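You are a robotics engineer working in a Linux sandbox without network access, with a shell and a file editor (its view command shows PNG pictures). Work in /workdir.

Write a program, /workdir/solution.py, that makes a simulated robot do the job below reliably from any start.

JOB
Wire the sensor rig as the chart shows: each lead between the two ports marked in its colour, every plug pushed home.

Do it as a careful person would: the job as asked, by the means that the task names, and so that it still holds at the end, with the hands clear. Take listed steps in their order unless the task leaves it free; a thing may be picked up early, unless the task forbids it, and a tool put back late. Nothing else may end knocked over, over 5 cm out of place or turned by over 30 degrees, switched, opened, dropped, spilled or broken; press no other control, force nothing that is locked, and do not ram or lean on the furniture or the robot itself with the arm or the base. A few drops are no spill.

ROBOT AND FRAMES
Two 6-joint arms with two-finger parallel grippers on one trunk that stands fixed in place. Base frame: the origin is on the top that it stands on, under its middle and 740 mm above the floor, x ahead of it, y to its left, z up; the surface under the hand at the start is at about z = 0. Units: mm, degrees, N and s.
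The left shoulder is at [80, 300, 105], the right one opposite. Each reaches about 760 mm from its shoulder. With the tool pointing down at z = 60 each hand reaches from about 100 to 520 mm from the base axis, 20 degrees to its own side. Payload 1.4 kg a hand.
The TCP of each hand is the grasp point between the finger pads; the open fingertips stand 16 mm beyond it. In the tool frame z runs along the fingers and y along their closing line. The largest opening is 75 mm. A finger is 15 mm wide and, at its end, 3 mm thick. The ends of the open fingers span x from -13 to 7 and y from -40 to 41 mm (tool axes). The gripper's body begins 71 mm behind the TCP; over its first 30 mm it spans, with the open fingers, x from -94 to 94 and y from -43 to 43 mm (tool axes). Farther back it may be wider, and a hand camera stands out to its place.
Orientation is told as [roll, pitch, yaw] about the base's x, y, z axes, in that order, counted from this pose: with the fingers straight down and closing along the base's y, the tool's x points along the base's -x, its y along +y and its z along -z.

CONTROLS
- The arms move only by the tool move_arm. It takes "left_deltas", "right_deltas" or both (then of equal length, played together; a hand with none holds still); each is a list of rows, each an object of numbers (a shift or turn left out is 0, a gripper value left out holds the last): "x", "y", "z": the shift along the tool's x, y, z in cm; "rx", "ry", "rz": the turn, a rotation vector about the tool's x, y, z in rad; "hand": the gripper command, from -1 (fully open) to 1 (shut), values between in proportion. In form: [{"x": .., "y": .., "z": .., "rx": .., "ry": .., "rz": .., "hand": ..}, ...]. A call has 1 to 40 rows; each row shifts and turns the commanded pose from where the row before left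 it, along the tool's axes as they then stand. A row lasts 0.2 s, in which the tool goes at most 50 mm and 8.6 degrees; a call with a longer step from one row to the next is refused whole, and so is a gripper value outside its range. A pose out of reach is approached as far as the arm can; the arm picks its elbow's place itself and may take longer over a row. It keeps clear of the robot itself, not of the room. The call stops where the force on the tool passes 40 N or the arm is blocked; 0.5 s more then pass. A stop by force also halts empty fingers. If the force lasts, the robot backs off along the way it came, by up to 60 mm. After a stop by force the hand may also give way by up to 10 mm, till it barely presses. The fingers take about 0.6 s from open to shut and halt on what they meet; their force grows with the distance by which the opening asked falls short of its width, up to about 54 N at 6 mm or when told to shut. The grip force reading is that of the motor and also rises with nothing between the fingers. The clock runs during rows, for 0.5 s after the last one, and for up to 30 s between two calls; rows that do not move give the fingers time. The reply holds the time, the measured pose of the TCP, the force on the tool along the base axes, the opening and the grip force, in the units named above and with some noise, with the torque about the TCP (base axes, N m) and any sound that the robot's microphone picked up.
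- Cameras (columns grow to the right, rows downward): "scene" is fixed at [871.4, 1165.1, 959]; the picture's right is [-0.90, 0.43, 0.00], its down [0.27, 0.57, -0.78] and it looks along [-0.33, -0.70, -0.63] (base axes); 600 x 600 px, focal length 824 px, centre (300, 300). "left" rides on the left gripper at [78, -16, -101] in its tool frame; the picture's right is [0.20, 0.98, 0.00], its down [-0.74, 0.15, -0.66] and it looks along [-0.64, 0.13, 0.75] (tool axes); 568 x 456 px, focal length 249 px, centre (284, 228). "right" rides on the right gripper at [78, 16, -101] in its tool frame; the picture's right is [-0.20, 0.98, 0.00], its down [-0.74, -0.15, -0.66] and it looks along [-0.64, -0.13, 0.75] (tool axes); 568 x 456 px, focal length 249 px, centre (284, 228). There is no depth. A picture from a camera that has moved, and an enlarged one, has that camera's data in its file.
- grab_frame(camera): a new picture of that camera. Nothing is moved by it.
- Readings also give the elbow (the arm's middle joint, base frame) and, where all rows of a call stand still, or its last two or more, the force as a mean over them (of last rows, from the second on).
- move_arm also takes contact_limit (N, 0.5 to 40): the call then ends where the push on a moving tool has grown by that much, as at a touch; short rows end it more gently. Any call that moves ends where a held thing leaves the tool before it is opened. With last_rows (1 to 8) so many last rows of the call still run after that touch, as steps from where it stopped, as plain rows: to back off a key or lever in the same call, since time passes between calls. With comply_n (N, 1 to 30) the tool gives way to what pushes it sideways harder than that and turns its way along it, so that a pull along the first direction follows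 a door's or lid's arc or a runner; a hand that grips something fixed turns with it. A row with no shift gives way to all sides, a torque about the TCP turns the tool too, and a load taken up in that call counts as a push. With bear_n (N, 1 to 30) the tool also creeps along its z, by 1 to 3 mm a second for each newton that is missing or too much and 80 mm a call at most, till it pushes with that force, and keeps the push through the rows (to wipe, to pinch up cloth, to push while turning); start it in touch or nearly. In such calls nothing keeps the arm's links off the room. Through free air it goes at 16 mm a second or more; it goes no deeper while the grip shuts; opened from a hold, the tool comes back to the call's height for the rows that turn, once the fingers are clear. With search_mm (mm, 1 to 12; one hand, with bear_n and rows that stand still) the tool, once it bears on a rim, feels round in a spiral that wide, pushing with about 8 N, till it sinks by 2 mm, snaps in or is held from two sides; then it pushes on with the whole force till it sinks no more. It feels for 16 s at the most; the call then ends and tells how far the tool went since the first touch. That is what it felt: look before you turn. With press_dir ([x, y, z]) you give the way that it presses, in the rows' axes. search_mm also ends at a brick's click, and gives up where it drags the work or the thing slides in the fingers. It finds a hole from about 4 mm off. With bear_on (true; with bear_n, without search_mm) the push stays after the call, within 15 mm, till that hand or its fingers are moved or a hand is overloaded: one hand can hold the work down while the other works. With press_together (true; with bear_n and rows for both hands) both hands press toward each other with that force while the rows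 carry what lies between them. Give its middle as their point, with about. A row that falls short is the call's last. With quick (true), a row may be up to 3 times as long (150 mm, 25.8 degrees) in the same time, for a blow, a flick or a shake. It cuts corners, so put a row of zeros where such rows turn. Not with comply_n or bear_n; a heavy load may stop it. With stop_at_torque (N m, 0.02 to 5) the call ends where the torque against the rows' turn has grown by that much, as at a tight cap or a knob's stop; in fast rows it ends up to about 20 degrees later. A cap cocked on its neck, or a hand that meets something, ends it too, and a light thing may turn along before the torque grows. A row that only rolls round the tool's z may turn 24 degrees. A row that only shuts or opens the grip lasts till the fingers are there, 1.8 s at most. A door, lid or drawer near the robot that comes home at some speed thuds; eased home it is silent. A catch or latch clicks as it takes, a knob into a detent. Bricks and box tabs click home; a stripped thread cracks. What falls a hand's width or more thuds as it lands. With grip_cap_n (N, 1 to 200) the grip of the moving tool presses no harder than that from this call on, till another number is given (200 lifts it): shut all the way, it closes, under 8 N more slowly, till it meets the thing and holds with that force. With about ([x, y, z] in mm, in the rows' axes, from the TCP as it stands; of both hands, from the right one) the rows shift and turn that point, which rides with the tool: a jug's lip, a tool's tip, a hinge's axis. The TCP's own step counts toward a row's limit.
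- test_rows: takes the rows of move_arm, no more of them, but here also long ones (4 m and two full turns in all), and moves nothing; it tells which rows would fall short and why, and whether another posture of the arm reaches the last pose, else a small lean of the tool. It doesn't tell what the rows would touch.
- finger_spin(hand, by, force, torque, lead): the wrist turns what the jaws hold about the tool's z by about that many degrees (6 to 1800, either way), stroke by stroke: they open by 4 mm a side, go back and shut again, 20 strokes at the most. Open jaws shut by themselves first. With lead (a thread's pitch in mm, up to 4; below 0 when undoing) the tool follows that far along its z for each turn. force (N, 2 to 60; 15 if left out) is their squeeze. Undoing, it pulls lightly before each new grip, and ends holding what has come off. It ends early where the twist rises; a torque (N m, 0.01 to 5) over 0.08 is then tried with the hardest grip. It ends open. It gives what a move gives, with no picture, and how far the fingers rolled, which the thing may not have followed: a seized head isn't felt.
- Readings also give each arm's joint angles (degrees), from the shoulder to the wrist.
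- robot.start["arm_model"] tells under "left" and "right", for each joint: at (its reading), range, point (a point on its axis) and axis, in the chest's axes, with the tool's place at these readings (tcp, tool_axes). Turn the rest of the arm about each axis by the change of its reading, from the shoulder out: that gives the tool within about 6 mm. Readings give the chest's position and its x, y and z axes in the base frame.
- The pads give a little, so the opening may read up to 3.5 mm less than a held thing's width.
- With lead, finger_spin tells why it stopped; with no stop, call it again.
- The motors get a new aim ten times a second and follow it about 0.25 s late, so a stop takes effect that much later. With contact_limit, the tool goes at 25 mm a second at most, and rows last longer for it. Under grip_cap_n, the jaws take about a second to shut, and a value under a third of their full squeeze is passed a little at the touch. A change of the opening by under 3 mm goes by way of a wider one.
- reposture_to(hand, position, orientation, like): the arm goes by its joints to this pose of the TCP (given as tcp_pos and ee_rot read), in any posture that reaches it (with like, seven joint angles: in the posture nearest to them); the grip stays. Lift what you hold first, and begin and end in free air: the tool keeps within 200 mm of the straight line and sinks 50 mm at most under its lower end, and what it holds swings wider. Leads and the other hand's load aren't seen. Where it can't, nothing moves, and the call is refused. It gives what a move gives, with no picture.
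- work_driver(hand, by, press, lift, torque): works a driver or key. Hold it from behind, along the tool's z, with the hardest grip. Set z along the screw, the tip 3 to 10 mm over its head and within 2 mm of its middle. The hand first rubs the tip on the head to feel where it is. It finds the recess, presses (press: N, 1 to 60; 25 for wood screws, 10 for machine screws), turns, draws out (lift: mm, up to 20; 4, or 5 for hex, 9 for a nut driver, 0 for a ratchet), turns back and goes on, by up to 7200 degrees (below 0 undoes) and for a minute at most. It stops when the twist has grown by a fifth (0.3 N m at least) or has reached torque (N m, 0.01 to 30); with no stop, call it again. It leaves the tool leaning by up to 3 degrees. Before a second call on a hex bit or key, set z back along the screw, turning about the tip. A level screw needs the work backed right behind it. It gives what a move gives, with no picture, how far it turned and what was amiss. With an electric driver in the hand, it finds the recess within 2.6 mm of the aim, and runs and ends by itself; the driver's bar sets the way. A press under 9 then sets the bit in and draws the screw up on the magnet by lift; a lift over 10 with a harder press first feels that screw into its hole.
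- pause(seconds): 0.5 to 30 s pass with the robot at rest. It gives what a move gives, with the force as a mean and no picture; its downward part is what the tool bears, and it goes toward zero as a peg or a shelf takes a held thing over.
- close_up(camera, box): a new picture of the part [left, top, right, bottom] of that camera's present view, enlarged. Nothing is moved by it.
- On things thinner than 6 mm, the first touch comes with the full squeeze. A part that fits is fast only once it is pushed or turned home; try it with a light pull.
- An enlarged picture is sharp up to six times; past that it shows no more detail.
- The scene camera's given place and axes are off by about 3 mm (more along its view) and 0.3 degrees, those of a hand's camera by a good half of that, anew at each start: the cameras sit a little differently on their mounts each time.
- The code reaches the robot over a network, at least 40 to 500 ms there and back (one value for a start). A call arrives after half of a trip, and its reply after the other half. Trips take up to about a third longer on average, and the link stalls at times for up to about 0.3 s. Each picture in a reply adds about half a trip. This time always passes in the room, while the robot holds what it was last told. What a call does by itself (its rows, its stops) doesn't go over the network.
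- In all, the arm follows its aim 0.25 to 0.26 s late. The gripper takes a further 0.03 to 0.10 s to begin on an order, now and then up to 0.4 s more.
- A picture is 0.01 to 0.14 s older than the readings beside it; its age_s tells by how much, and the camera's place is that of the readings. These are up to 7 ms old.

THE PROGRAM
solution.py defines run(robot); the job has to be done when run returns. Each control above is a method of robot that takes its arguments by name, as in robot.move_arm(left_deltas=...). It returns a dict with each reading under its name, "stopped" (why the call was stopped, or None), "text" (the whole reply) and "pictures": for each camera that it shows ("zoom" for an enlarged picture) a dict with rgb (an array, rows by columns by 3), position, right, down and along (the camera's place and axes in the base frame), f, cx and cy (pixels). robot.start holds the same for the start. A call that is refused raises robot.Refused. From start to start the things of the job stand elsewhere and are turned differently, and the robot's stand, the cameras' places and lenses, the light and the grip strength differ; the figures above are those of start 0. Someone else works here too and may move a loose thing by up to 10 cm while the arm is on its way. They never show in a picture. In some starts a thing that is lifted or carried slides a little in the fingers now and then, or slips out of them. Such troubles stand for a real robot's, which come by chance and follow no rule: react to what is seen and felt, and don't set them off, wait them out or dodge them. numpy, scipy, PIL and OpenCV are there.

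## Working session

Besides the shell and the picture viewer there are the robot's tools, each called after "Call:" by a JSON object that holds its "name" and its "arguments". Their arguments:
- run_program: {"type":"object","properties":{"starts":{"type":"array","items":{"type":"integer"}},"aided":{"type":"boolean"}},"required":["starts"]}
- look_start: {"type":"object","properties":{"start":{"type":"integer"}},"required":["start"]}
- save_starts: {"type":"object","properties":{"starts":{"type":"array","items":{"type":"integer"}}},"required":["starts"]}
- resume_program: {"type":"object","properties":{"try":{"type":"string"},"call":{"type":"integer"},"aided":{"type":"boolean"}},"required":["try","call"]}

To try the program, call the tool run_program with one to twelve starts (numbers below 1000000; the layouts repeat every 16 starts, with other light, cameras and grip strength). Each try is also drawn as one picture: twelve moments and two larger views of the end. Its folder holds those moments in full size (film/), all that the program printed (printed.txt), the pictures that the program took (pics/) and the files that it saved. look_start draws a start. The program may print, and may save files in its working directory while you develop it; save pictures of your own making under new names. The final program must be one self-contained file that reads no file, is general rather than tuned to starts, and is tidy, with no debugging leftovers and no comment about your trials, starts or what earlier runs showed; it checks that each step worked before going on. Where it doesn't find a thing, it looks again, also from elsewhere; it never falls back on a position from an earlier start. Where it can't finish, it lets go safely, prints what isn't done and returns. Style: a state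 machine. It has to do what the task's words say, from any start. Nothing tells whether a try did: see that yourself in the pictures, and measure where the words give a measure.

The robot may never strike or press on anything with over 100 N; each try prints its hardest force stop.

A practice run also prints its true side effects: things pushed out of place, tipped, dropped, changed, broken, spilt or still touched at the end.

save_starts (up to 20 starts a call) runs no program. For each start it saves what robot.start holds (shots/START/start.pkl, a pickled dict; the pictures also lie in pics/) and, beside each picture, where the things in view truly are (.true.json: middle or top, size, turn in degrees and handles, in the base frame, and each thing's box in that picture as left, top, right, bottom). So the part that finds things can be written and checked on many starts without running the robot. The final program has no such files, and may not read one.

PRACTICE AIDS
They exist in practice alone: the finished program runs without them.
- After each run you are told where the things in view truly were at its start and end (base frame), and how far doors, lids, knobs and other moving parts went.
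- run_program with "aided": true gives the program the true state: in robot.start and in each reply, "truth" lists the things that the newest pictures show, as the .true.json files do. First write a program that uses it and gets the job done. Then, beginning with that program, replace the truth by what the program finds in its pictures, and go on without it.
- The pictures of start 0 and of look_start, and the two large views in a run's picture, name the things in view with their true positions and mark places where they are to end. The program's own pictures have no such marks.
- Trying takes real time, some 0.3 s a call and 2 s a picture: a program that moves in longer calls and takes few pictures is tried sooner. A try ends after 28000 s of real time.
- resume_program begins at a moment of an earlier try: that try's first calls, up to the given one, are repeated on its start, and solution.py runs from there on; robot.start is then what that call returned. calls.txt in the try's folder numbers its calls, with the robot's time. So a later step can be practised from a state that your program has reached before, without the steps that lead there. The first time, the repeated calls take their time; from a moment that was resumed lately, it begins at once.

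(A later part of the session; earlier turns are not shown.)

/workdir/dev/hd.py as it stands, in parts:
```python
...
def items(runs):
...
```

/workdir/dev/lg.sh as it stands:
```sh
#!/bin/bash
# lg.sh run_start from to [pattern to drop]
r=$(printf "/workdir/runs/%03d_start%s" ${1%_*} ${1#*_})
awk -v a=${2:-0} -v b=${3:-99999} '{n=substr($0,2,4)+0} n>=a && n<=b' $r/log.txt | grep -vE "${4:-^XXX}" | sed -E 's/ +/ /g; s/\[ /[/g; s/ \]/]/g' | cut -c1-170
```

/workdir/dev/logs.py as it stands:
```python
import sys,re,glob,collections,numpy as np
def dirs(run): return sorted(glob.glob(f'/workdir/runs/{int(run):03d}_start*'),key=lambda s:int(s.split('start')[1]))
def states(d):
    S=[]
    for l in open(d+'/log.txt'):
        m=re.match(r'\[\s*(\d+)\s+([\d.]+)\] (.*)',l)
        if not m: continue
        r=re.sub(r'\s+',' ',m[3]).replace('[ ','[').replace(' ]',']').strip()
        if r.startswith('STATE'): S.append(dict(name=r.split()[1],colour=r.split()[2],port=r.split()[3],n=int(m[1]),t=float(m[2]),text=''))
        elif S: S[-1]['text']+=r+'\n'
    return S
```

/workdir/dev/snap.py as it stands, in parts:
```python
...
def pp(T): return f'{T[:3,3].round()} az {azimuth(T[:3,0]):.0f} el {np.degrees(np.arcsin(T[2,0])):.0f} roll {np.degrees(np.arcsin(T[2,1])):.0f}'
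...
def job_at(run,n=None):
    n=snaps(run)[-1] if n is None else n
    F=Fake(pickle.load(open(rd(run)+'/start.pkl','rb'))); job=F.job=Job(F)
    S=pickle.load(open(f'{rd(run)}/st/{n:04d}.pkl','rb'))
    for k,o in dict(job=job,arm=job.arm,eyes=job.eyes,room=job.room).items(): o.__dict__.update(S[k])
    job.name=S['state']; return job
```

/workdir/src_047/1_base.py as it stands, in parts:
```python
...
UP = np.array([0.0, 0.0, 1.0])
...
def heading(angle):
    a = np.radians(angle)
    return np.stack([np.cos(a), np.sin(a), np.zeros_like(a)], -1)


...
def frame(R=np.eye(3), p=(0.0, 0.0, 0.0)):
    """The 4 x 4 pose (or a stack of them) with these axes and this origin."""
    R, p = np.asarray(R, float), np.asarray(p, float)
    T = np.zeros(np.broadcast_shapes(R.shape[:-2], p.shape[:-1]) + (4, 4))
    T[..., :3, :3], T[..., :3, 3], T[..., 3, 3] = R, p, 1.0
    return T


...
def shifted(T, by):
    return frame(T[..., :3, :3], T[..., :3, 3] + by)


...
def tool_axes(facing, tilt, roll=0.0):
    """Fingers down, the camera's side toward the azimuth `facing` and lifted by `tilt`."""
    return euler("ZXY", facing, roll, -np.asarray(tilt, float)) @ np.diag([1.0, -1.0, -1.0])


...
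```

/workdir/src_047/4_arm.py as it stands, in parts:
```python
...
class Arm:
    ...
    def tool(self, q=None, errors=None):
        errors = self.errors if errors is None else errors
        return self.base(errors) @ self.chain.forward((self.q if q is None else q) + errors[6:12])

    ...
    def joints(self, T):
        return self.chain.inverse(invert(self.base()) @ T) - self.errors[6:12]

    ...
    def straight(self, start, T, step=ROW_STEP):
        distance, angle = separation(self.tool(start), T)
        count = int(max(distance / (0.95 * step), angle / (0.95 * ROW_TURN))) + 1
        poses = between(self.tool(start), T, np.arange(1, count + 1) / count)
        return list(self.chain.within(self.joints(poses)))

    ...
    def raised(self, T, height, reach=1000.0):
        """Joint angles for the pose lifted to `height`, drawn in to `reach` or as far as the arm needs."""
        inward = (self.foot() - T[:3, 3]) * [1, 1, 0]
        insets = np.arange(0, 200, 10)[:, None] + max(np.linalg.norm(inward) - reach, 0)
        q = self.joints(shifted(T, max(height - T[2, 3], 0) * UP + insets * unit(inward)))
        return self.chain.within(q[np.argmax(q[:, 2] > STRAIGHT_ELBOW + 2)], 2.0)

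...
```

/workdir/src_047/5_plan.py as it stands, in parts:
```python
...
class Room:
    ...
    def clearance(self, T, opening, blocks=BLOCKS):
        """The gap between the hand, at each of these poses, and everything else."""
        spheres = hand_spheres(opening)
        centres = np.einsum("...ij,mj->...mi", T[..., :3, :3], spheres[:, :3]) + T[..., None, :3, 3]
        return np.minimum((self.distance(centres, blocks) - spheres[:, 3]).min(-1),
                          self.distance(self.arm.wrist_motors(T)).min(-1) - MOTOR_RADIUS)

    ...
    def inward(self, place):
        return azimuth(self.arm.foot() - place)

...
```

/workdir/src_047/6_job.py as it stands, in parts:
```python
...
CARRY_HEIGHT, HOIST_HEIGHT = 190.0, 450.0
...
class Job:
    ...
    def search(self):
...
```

View /workdir/v/a.png

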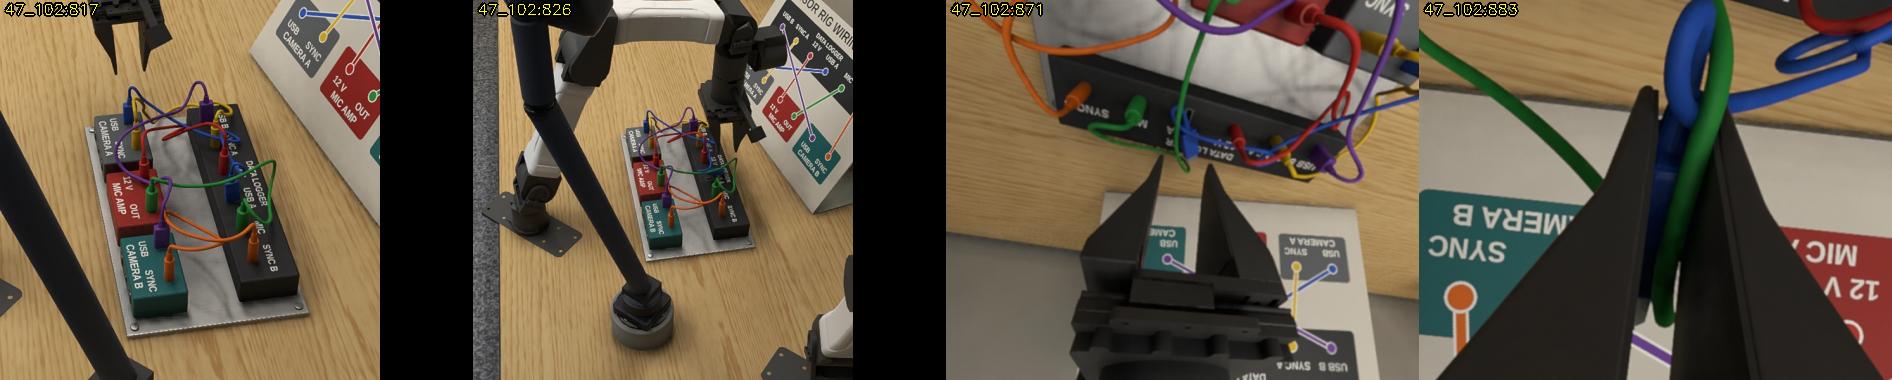

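```bash
cd /workdir/dev && cat > t_z.py <<'E'
from snap import *
for n in (879,884,889,927,929,931,1013):
    job=job_at('47_102',n); A=job.arm
    print(n, job.name, A.q, pp(A.tool()))
print(A.chain.low,A.chain.high)
ways = shifted(A.tool(), 40 * UP + np.vstack([np.zeros(3), 30 * heading(np.arange(0, 360, 45))]))
way = ways[np.argmax(np.minimum(job.room.clearance(ways, A.opening), 15))]
print(np.array(A.straight(A.goal,way,20.)))
way2 = A.tool(A.raised(frame(tool_axes(job.room.inward(way[:3, 3]), -15.0), way[:3, 3]), CARRY_HEIGHT, 300.0)); print(pp(way2), A.joints(way2), job.room.clearance(way2,10.))
E
python3 t_z.py; grep -h "STOPPED row.*passed" ../runs/047_start102/log.txt | head -1; grep -l "SHORT" ../runs/04[37]_*/log.txt; grep -h SHORT ../runs/04[237]_*/log.txt | grep -v "joint 4 at its end (1 is at the shoulder); short by 1[1-8].0 mm and 3" | sed -E 's/left hand out of reach, approached as far as the arm can//' | cut -c1-170
```

```text
879 back_off [36.67 38.57 46.82 91.27 86.73 11.88] [ 10. 100. 148.] az -68 el -4 roll -2
884 back_off [ 1.27 11.23 86.6  90.23 65.08 33.42] [-64. -48. 179.] az -12 el 19 roll -14
889 back_off [10.97 10.39 80.93 89.77 74.47 14.47] [-57. -43. 186.] az -40 el 4 roll -13
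927 back_off [-9.24  0.84 96.52 90.61 66.43 65.53] [-78. -81. 187.] az 32 el 22 roll -2
929 back_off [-9.15  0.81 96.59 90.43 67.93 65.98] [-81. -83. 184.] az 33 el 21 roll -1
931 back_off [-9.13  0.81 96.57 90.45 67.93 66.  ] [-80. -83. 184.] az 33 el 21 roll -1
1013 give_up [-9.01  0.69 96.16 90.61 68.1  65.96] [-81. -83. 186.] az 32 el 21 roll -1
[-148.  -88.    2.  -88.    2. -118.] [173. 118. 175.  88. 178. 118.]
[[-9.01  1.12 92.67 87.5  68.11 65.95]
 [-9.01  1.7  88.98 87.5  68.11 65.95]
 [-9.01  2.46 85.07 87.5  68.11 65.95]]
[-81. -83. 226.] az -59 el -15 roll 0 [12.94 -4.13 84.28 86.   87.67 -2.36] 127.99698260189035
[ 261  404.9]   STOPPED row 17: the force on the tool passed its limit at 43 N (the readings are from after the stop)
../runs/043_start14/log.txt
../runs/043_start17/log.txt
../runs/043_start20/log.txt
../runs/043_start22/log.txt
../runs/043_start24/log.txt
../runs/043_start26/log.txt
../runs/047_start102/log.txt
../runs/047_start104/log.txt
../runs/047_start107/log.txt
../runs/047_start110/log.txt
../runs/047_start97/log.txt
[ 122  214.7]   SHORT  row 10 (row 10: joint 4, 6 at its end (1 is at the shoulder); short by 3.0 mm and 7.0 degrees)
[ 295  488.8]   SHORT  row 10 (row 10: joint 6 at its end (1 is at the shoulder); short by 3.0 mm and 7.0 degrees)
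[ 123  192.7]   SHORT  row 8 (row 8: joint 4 at its end (1 is at the shoulder); short by 12.0 mm and 1.0 degrees)
[ 636 1107.9]   SHORT  row 11 (row 11: joint 4 at its end (1 is at the shoulder); short by 12.0 mm and 2.0 degrees)
[ 641 1114.7]   SHORT  row 4 (row 4: joint 4 at its end (1 is at the shoulder); short by 13.0 mm and 0.0 degrees)
[ 668 1154.4]   SHORT  row 4 (row 4: joint 4 at its end (1 is at the shoulder); short by 10.0 mm and 1.0 degrees)
[ 239  383.7]   SHORT  row 5 (row 5: joint 4 at its end (1 is at the shoulder); short by 5.0 mm and 0.0 degrees)
[ 656 1037.9]   SHORT  row 27 (row 27: the arm would meet the robot's body; short by 8.0 mm and 0.0 degrees)
[ 683 1086.9]   SHORT  row 2 (row 2: the arm would meet the robot's body; short by 23.0 mm and 1.0 degrees)
[ 105  166.6]   SHORT  row 2 (row 2: the arm would meet the robot's body; short by 33.0 mm and 0.0 degrees)
[ 106  223.6]   SHORT  row 32 (row 32: the arm would meet the robot's body; short by 42.0 mm and 1.0 degrees)
[ 113  236.1]   SHORT  row 12 (row 12: the arm would meet the robot's body; short by 10.0 mm and 0.0 degrees)
[ 127  258.4]   SHORT  row 2 (row 2: the arm would meet the robot's body; short by 24.0 mm and 0.0 degrees)
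[ 506  811.1]   SHORT  row 11 (row 11: joint 4 at its end (1 is at the shoulder); short by 14.0 mm and 2.0 degrees)
[ 106  174.9]   SHORT  row 2 (row 2: the arm would meet the robot's body; short by 33.0 mm and 0.0 degrees)
[ 272  419.2]   SHORT  row 6 (row 6: joint 4 at its end (1 is at the shoulder); short by 5.0 mm and 7.0 degrees)
[ 880 1282.1]   SHORT  row 1 (row 1: joint 4 at its end (1 is at the shoulder); short by 18.0 mm and 4.0 degrees)
[1014 1389.5]   SHORT  row 1 (row 1: joint 4 at its end (1 is at the shoulder); short by 0.0 mm and 3.0 degrees)
[ 133  232.2]   SHORT  row 37 (row 37: the arm would meet the robot's body; short by 40.0 mm and 0.0 degrees)
[ 598 1164.2]   SHORT  row 8 (row 8: joint 4 at its end (1 is at the shoulder); short by 7.0 mm and 0.0 degrees)
[ 599 1165.2]   SHORT  row 1 (row 1: joint 4 at its end (1 is at the shoulder); short by 8.0 mm and 1.0 degrees)
[ 107  180.5]   SHORT  row 8 (row 8: joint 4 at its end (1 is at the shoulder); short by 12.0 mm and 1.0 degrees)
[ 320  541.0]   SHORT  row 6 (row 6: joint 4 at its end (1 is at the shoulder); short by 4.0 mm and 0.0 degrees)
```

```bash
cd /workdir/dev && cat > rt.py <<'E'
"""retakes: stats and troubles"""
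from logs import *
n=0; ops=collections.defaultdict(list)
for run in sys.argv[1:]:
  for d in dirs(run):
    S=states(d)
    for i,s in enumerate(S):
        if s['name']!='retake': continue
        n+=1; nx=S[i+1]; t=s['text']+(nx['text'] if nx['name']=='release' else '')
        o=re.search(r'grip 0.00 60.00 -> (\S+)',t)
        if o: ops[nx['colour']].append(float(o[1]))
        if 'heard' in t or 'passed' in t or nx['name']!='release' or 'SHORT' in t:
            print(d[-11:],s['n'],nx['name'],nx['colour'],nx['port'],o and o[1],re.findall(r'heard \w+|passed|SHORT',s['text']),re.findall(r'heard \w+|passed|SHORT',nx['text']))
    h=[l for s in S if s['name']=='finish' for l in s['text'].split('\n') if l.startswith('heights')]
    print(d[-11:],h[-1][8:] if h else None)
print(n,{c:np.percentile(v,[0,10,50,90,100]).round(1).tolist() for c,v in ops.items()})
E
python3 rt.py 047
```

```text
047_start96 0:56/2 1:53/1 2:56/3 3:56/3 4:45/1 6:56/2 7:53/1 8:56/2 9:45/1 10:56/2
047_start97 0:56/1 1:54/1 2:56/1 3:56/4 4:45/0 6:56/1 7:53/1 8:55/1 9:45/0 10:56/3
047_start99 555 choose purple 0 2.50 [] []
047_start99 708 choose orange 11 0.10 [] []
047_start99 963 back_off blue 6 None ['heard pop', 'passed'] []
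047_start99 1143 back_off blue 6 None ['passed'] ['heard pop']
047_start99 0:56/3 1:53/1 2:56/2 3:56/4 4:45/1 6:56/1 7:53/1 8:56/2 9:46/1 10:56/0
47_start100 0:56/2 1:53/0 2:56/2 3:56/2 4:45/1 6:56/2 7:53/1 8:56/3 9:45/1 10:56/3
47_start101 0:56/3 1:53/1 2:56/3 3:56/2 4:45/0 6:56/2 7:53/1 8:55/1 9:45/0 10:56/3
47_start102 816 back_off blue 3 None ['passed'] ['heard pop']
47_start102 None
47_start104 0:56/1 1:53/0 2:56/3 3:56/2 4:45/1 6:56/2 7:54/1 8:56/3 9:45/0 10:56/4
47_start105 782 back_off yellow 1 None ['passed'] []
47_start105 1000 choose purple 0 0.00 [] []
47_start105 0:56/4 1:53/1 2:56/3 3:56/3 4:45/0 6:56/4 7:53/1 8:56/1 9:45/1 10:56/2
47_start107 0:56/3 1:53/1 2:55/0 3:57/2 4:45/1 6:57/2 7:54/1 8:55/1 9:45/0 10:56/1
47_start108 0:56/1 1:53/0 2:56/3 3:56/3 4:45/1 6:56/2 7:53/0 8:55/0 9:46/0 10:56/3
47_start110 853 release blue 6 18.70 ['passed'] []
47_start110 0:56/3 1:53/1 2:56/2 3:56/3 4:46/0 6:56/2 7:53/0 8:56/2 9:45/1 10:56/0
47_start111 0:56/1 1:53/1 2:56/1 3:56/2 4:45/0 6:56/0 7:53/0 8:56/2 9:45/0 10:56/1
166 {'red': [9.9, 10.0, 10.3, 10.9, 11.5], 'orange': [0.1, 9.4, 9.7, 10.0, 11.4], 'purple': [0.0, 15.8, 16.1, 17.2, 17.8], 'yellow': [9.2, 9.4, 9.7, 10.3, 11.2], 'green': [12.3, 12.5, 12.7, 12.9, 13.4], 'blue': [15.9, 15.9, 16.1, 16.8, 18.7]}
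```

```bash
cd /workdir/dev && F='drift|stands|  port |spots'; ./lg.sh 47_99 963 973 "$F" | cut -c1-130; ./lg.sh 47_99 1143 1153 "$F" | cut -c1-130; ./lg.sh 47_105 782 792 "$F" | cut -c1-130; ./lg.sh 47_110 853 863 "$F" | cut -c1-130
```

```text
[963 1777.9] STATE retake yellow 7
[964 1777.9] heights 0:56/2 1:53/1 2:56/2 3:56/2 4:45/1 6:56/4 7:53/1 8:56/2 9:46/0 10:56/2
[965 1781.9] move [-129.8 -49. 113.9] az 0 el -5 roll 0 err [0.9 -0.7 -2.] 0.3deg o 36.50 
[966 1784.0] move [-129.8 -49. 68.9] az 0 el -5 roll 0 err [-1.5 1.5 4.7] 1.1deg o 36.50 
[967 1785.0] move [-129.8 -49. 68.9] az 0 el -5 roll 0 err [-1.2 1.2 1.2] 1.1deg o 36.50 
[968 1786.2] move [-129.8 -49. 68.9] az 0 el -5 roll 0 err [-0.7 1.1 -0.8] 1.0deg o 36.50 
[969 1787.7] heard pop
[969 1787.7] STOPPED row 1: the force on the tool passed its limit at 40 N (the readings are from after the stop)
[969 1787.7] STATE back_off blue 6
[970 1789.3] move [-100.4 -48.3 114.1] az 0 el -6 roll -1 err [-5.4 0.7 -3.8] 1.2deg o 16.60 
[972 1791.7] grip 30.00 60.00 -> 29.40
[972 1791.7] STATE search blue 6
[1143 2083.7] STATE retake orange 11
[1144 2083.7] heights 0:56/3 1:53/0 2:56/2 3:56/2 4:45/1 6:56/3 7:53/0 8:56/3 9:46/0 10:56/2
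[1145 2088.7] move [-129.8 -49. 113.9] az 0 el -5 roll 0 err [-1.5 -1.9 -2.3] 1.0deg o 36.70 
[1146 2090.8] move [-129.8 -49. 68.9] az 0 el -5 roll 0 err [0. -2.4 0.7] 0.9deg o 36.70 
[1147 2091.9] move [-129.8 -49. 68.9] az 0 el -5 roll 0 err [0.2 -1.1 0.5] 0.9deg o 36.70 
[1148 2093.0] move [-129.8 -49. 68.9] az 0 el -5 roll 0 err [0.3 -0. 0.1] 0.9deg o 36.70 
[1149 2094.2] STOPPED row 1: the force on the tool passed its limit at 40 N (the readings are from after the stop)
[1149 2094.2] STATE back_off blue 6
[1150 2095.7] heard pop
[1150 2095.7] move [-108.6 -25.6 111.8] az 0 el -5 roll 0 err [-1.5 -1.6 -4.5] 0.6deg o 16.20 
[1152 2098.1] grip 30.00 60.00 -> 30.10
[1152 2098.1] STATE search blue 6
[782 1190.3] STATE retake yellow 7
[783 1190.3] heights 0:56/2 1:53/1 2:56/3 3:56/0 4:45/1 6:56/4 7:53/1 8:55/1 9:45/1 10:56/3
[784 1193.7] move [-69.8 45. 113.8] az -0 el -5 roll -0 err [-5.7 0.2 0.6] 0.7deg o 30.70 
[785 1195.5] move [-69.8 45. 68.8] az -0 el -5 roll -0 err [-1.5 -2.8 5.1] 0.5deg o 30.70 
[786 1196.3] move [-69.8 45. 68.8] az -0 el -5 roll -0 err [-0.7 -0.8 1.8] 0.5deg o 30.70 
[787 1197.2] move [-69.8 45. 68.8] az -0 el -5 roll -0 err [-1.1 -0.4 -0.] 0.5deg o 30.70 
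[788 1198.0] STOPPED row 1: the force on the tool passed its limit at 40 N (the readings are from after the stop)
[788 1198.0] STATE back_off yellow 1
[789 1199.4] move [-71. 44. 115.4] az 1 el -6 roll -0 err [-0. -0.6 -7.2] 0.8deg o 13.30 
[791 1201.3] grip 30.00 60.00 -> 30.40
[791 1201.3] STATE search yellow 1
[853 1580.9] STATE retake orange 11
[854 1580.9] heights 0:56/2 1:53/1 2:56/3 3:56/4 4:46/0 6:56/4 8:56/3 9:45/1 10:56/1 11:53/1
[855 1585.4] move [-129.8 -49. 113.8] az 0 el -5 roll 0 err [-2.3 0.7 -1.8] 1.2deg o 36.90 
[856 1587.4] move [-129.8 -49. 68.8] az 0 el -5 roll 0 err [-2.4 2.9 5.4] 0.8deg o 36.90 
[857 1588.4] move [-129.8 -49. 68.8] az 0 el -5 roll 0 err [-1.3 2.1 2.5] 1.1deg o 36.90 
[858 1589.5] move [-129.8 -49. 68.8] az 0 el -5 roll 0 err [-0.4 0.5 -0.3] 1.1deg o 36.90 
[859 1595.2] grip 0.00 60.00 -> 18.70
[860 1597.4] STOPPED row 7: the force on the tool passed its limit at 40 N (the readings are from after the stop)
[860 1597.4] press (20.0,) None tip [-0.8 3.8 -8.8]
[860 1597.4] STATE release blue 6
[861 1598.6] grip 34.90 None -> 35.20
[862 1600.0] move [-129.7 -46.6 138.9] az 1 el -6 roll -2 err [-0.8 0.4 -1.9] 0.2deg o 35.20 
[862 1600.0] STATE choose blue 6
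[863 1600.0] STATE retake blue 6
```

```bash
cd /workdir/dev && ./sm.sh 47_99 447 720 -t | sed -E 's/!alt[^!]*!//g; s/!heights[^!]*!//g' | cut -c1-700
```

```text
@448 821s SEARCH purple 0 L450:.85(181,-6,8;72 r84) @450PICK L452:.54(181,-9,14;68 e-9 r80) @456LAY_DOWN ->(307,4;161) @460PICK L462:.74(309,1,10;30 e-7 r-79) L464:.78(312,1,8;27 r89) H469:85>84c8,8[88.9/91] W(153,-78;180,-28) H485:20>12c-8,19[21.3/21]  @485LINE_UP H487:12>8c-9,16[4.9/1] @487TOUCH seek[0.2 1.8 0.1] press[-1.6 3.6 2.4] @495LINE_UP H497:8>8c-12,17[0.3/4] @497TOUCH seek[-2.1 0. -1.] press[-3.4 2.2 1.2] @504LINE_UP H506:8>14c-8,23[5.8/4] @506TOUCH *snap* seek[-1.1 -0.9 -9.1] 
 @513INSPECT S2:.49/-1.5 S8:.00/0. S9:.32/-1.2 S4:.43/-1. S7:.37/-0.8 S1:.59/3.5 S5:.40/-1.3 S11:.45/-1.4 S6:.45/0.6 S3:.43/0.6 S10:.53/2. S0:.58/3. S2:.51/-0.9 S8:.19/0.5 S9:.80/-0.5 S4:.74/-1. S7:.72/-0.4 S5:.50/-0.8 S11:.81/-0.2 S6:.91/-0.1 S3:.62/-0.6 S10:.43/0.6 S2:.59/-0.1 S8:.14/-0.8 S5:.64/-1.1 S10:.74/-1.5 S8:.19/1.1 
 @545RETAKE  press[0.2 2.2 -9.5] 
 @555RETAKE  
@564 1042s SEARCH purple 0 L566:.29(-63,55,48;37 r89) L567:.31(-51,33,48;133 r88) L570:.26(-124,47,49;-45 r87) L571:.09(-94,28,48;153 r86) L572:.26(-216,95,5;152) L573:.41(-262,112,5;-38) L576:.32(63,13,48;128 e-12 r62) L579:.46(-103,43,49;5 e12 r-30) L580:.47(-177,91,9;-46 r85) L581:.16(-62,31,13;148) L582:.35(-65,43,45;-50) L585:.48(-1,7,19;-33 e10 r73) L590:.34(-132,65,49;166 e8 r43) L591:.43(-120,44,48;-64 r69) L592:.26(-99,76,48;46 r89) L599:.34(-146,113,13;67 e-23 r-16) L600:.18(-146,119,5;43) @604PUT_ASIDE @604HOIST *pop* ->(-58,-255;-111) *pop, pop, pop* H613:q0.00 5>0c-1,13[68.1/62] @613LOST @613LAY_DOWN ->(-78,-255;-110) @617PICK L619:.27(-83,-233,5;-106) 
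@619 1154s SEARCH purple 10 L622:.86(-81,-223,11;-179 e-7 r-63) @622PICK L624:.75(-78,-221,5;-177) H629:q0.67 85>85c7,12[88.9/90] W(153,-78;180,-23) @633LOST @633LAY_DOWN ->(224,-113;-110) @637PICK L639:.85(203,-134,6;-145) H644:85>87c7,14[91.1/91] W(153,-78;180,-25) H660:20>24c-10,24[32.5/31]  @660LINE_UP H662:q0.39 24>24c-9,24[0.3/1] @662TOUCH *snap* seek[0.3 0.5 -9.3] 
 @670INSPECT S2:.49/-1.6 S8:.00/0. S9:.34/-1.3 S4:.44/-0.9 S7:.37/-0.8 S5:.00/0. S11:.00/0. S6:.45/1.2 S3:.45/0.9 S1:.47/-0.8 S10:.35/0.8 S2:.71/-1.2 S8:.19/0.3 S9:.81/-0.7 S4:.85/-0.9 S7:.77/-0.7 S11:.00/0. S6:.90/-0.3 S3:.80/-0.8 S1:.76/-0.8 S10:.56/0.1 S8:.24/-0.5 S11:.00/0. S8:.24/0.6 S11:.00/0. 
 @700RETAKE  press[0.3 1.7 -8.6] 
 @708RETAKE  
@716 1311s SEARCH orange 5 L718:.93(-53,-324,6;175) L719:.38(86,-312,6;-94) @719PICK
```

```bash
cd /workdir/dev && F='drift|stands|  port |spots'; ./lg.sh 47_99 556 564 "$F" | cut -c1-130; ./lg.sh 47_105 1001 1009 "$F" | cut -c1-130; ./sm.sh 47_105 788 1090 -t | sed -E 's/!alt[^!]*!//g; s/!heights[^!]*!//g' | cut -c1-420; python3 vw.py 4 400 47_99:556,565,569,578
```

```text
[556 1028.7] heights 0:56/1 1:53/1 2:56/2 3:56/1 4:45/0 6:56/2 7:53/0 8:56/3 9:45/0 10:56/3
[557 1032.5] move [-134.3 64. 116.7] az 1 el -9 roll -4 err [0.6 0.2 -0.5] 0.4deg o 37.10 
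[558 1034.8] move [-117.8 45. 71.9] az 0 el -5 roll 0 err [-7.2 8.5 15.] 3.8deg o 37.00 
[559 1035.9] move [-117.8 45. 71.9] az 0 el -5 roll 0 err [-7.1 8.5 14.9] 3.8deg o 37.00 
[560 1036.9] move [-117.8 45. 71.9] az 0 el -5 roll 0 err [-7.1 8.5 14.9] 3.8deg o 37.00 
[561 1038.4] grip 0.00 60.00 -> 2.50
[562 1039.7] grip 31.00 None -> 31.20
[563 1042.0] move [-174.6 110.4 151.9] az 3 el -18 roll -16 err [-0.4 1.4 9.8] 1.6deg o 31.00 
[563 1042.0] STATE choose purple 0
[564 1042.0] STATE search purple 0
[1001 1508.5] heights 1:53/1 2:56/3 3:57/5 4:45/0 6:56/1 7:54/0 8:56/2
[1002 1511.7] move [-134.6 64.5 116.1] az 1 el -9 roll -5 err [0.9 -0.4 -0.8] 0.2deg o 36.90 
[1003 1513.7] move [-117.8 45. 71.3] az -0 el -5 roll -0 err [-1.5 1.7 -2.3] 0.3deg o 36.90 
[1004 1514.5] move [-117.8 45. 71.3] az -0 el -5 roll -0 err [-1.2 1.5 -1.] 0.4deg o 36.90 
[1005 1515.4] move [-117.8 45. 71.3] az -0 el -5 roll -0 err [-0.4 0.1 -0.5] 0.4deg o 36.90 
[1006 1516.4] grip 0.00 60.00 -> 0.00
[1007 1517.7] grip 31.00 None -> 31.00
[1008 1519.5] move [-173.5 109.7 150.7] az 3 el -18 roll -16 err [3.2 -5.1 -6.3] 1.8deg o 31.00 
[1008 1519.5] STATE choose purple 0
[1009 1519.5] STATE search green 9
@788BACK_OFF 
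@791 1201s SEARCH yellow 1 L793:.83(-5,-52,46;-169) @793PICK L795:.00(13,-42,46;-160) 
@795 1209s SEARCH yellow 1 L798:.34(-113,48,45;-87) L800:.80(-5,-52,46;-169) @800PICK L802:.00(13,-38,46;180) *pop* H807:q0.50 90>88c10,9[87.6/1] W(-153,-66;20,-26) *pop* H820:q0.00 20>49c-6,27[53.2/1]  @820LOST @820LAY_DOWN ->(-4,-197;-34) *pop* @824PICK L826:.00(-25,-178,6;-100) 
@826 1259s SEARCH yellow 1 L830:.69(-40,-59,50;-170 e-49) @830PICK L832:.00(-26,-12,14;10) @832SHAKE_OFF 
@833 1277s SEARCH yellow 1 L835:.45(-56,62,14;127) L836:.71(9,46,46;-169) @836PICK L838:.00(24,60,46;-100) 
@838 1286s SEARCH yellow 1 L841:.31(-155,33,14;-140) L842:.18(-186,-38,6;-92) L844:.76(17,48,46;-166) @844PICK L846:.00(30,66,46;-120) 
@852 1306s SEARCH yellow 1 L855:.29(-155,33,14;-139) L856:.31(-185,-30,6;73) L858:.80(16,47,46;-166) @858PICK L860:.00(29,62,46;-160) 
@866 1327s SEARCH yellow 1 L869:.34(-152,36,13;-135) L870:.31(-157,31,14;-140) L871:.30(-184,-29,6;71) L873:.80(13,47,46;-166) @873PICK L875:.00(-5,50,46;0) 
@881 1354s SEARCH yellow 1 L884:.33(-151,35,14;-138) L885:.30(-156,31,14;-140) L886:.16(-143,-37,46;-91) L887:.22(-116,38,45;-73) L889:.79(8,46,46;-166 e-8) @889PICK L891:.00(19,52,46;-120) 
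@896 1375s SEARCH yellow 1 L899:.31(-150,36,14;-136) L900:.29(-155,31,14;-140) L901:.30(-172,-32,16;85 e-10) L903:.81(2,44,47;-167 e-13) @903PICK L905:.00(20,55,46;-110) 
@910 1395s SEARCH yellow 1 L913:.33(-148,37,14;-134) L914:.29(-154,32,14;-140) L916:.73(9,46,46;-167) @916PICK L918:.00(27,34,46;-120) @933PUT_ASIDE @933HOIST *pop* ->(-41,-215;-83) H943:5>5c-0,14[64.8/65] @943LINE_UP H945:5>4c0,13[1.1/0] @945TOUCH *snap* seek[0.6 1.4 -14.5] 
 @954INSPECT S5:.00/0. S11:.13/0.7 S6:.00/0. S3:.00/-0.6 S10:.00/0. S8:.00/0. S0:.00/0. S2:.00/0. S4:.00/0. S9:.00/0. S7:.00/0. S1:.00/0. S5:.70/-0.3 S11:.48/-0.1 S6:.92/-0.9 S3:.73/-0.2 S10:.00/0. S8:.17/-1.4 S0:.00/0. S2:.81/-1.5 S4:.85/-0.6 S9:.00/0. S7:.61/-0.6 S1:.47/0.5 S11:.86/-0.7 S8:.17/-1.8 S0:.00/0. S9:.00/0. S1:.63/0.6 S8:.15/1.3 S0:.00/0. 
 @990RETAKE  press[1.4 0. -9.2] 
 @1000RETAKE  
@1009 1519s SEARCH green 9 L1011:.91(-9,-146,12;44 e-10) @1011PICK L1013:.78(-28,-132,8;38) L1015:.96(-21,-125,26;38 e-19) 
@1019 1534s SEARCH green 9 L1022:.96(-25,-132,14;38 e-13) @1022PICK L1024:.77(-27,-131,8;40) H1028:80>79c9,11[87.3/82] W(153,-78;180,-23) H1043:20>4c-1,16[12.7/13]  @1043LINE_UP H1045:4>4c-1,16[0.3/1] @1045TOUCH seek[0.4 1.3 -27.] press[-0.8 2.1 -27.7] seek[0.6 2.9 -28.5] press[-2.1 2.5 -27.7] press[-5.3 3.2 -27.9] @1054LINE_UP H1056:4>7c-1,16[2.9/5] @1056TOUCH seek[-0.6 0.8 -0.6] press[-2.9 -3.5 1.8] @1064LINE_UP H1
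@1088 1707s SEARCH purple 0 L1090:.84(-3,-131,5;156)
```

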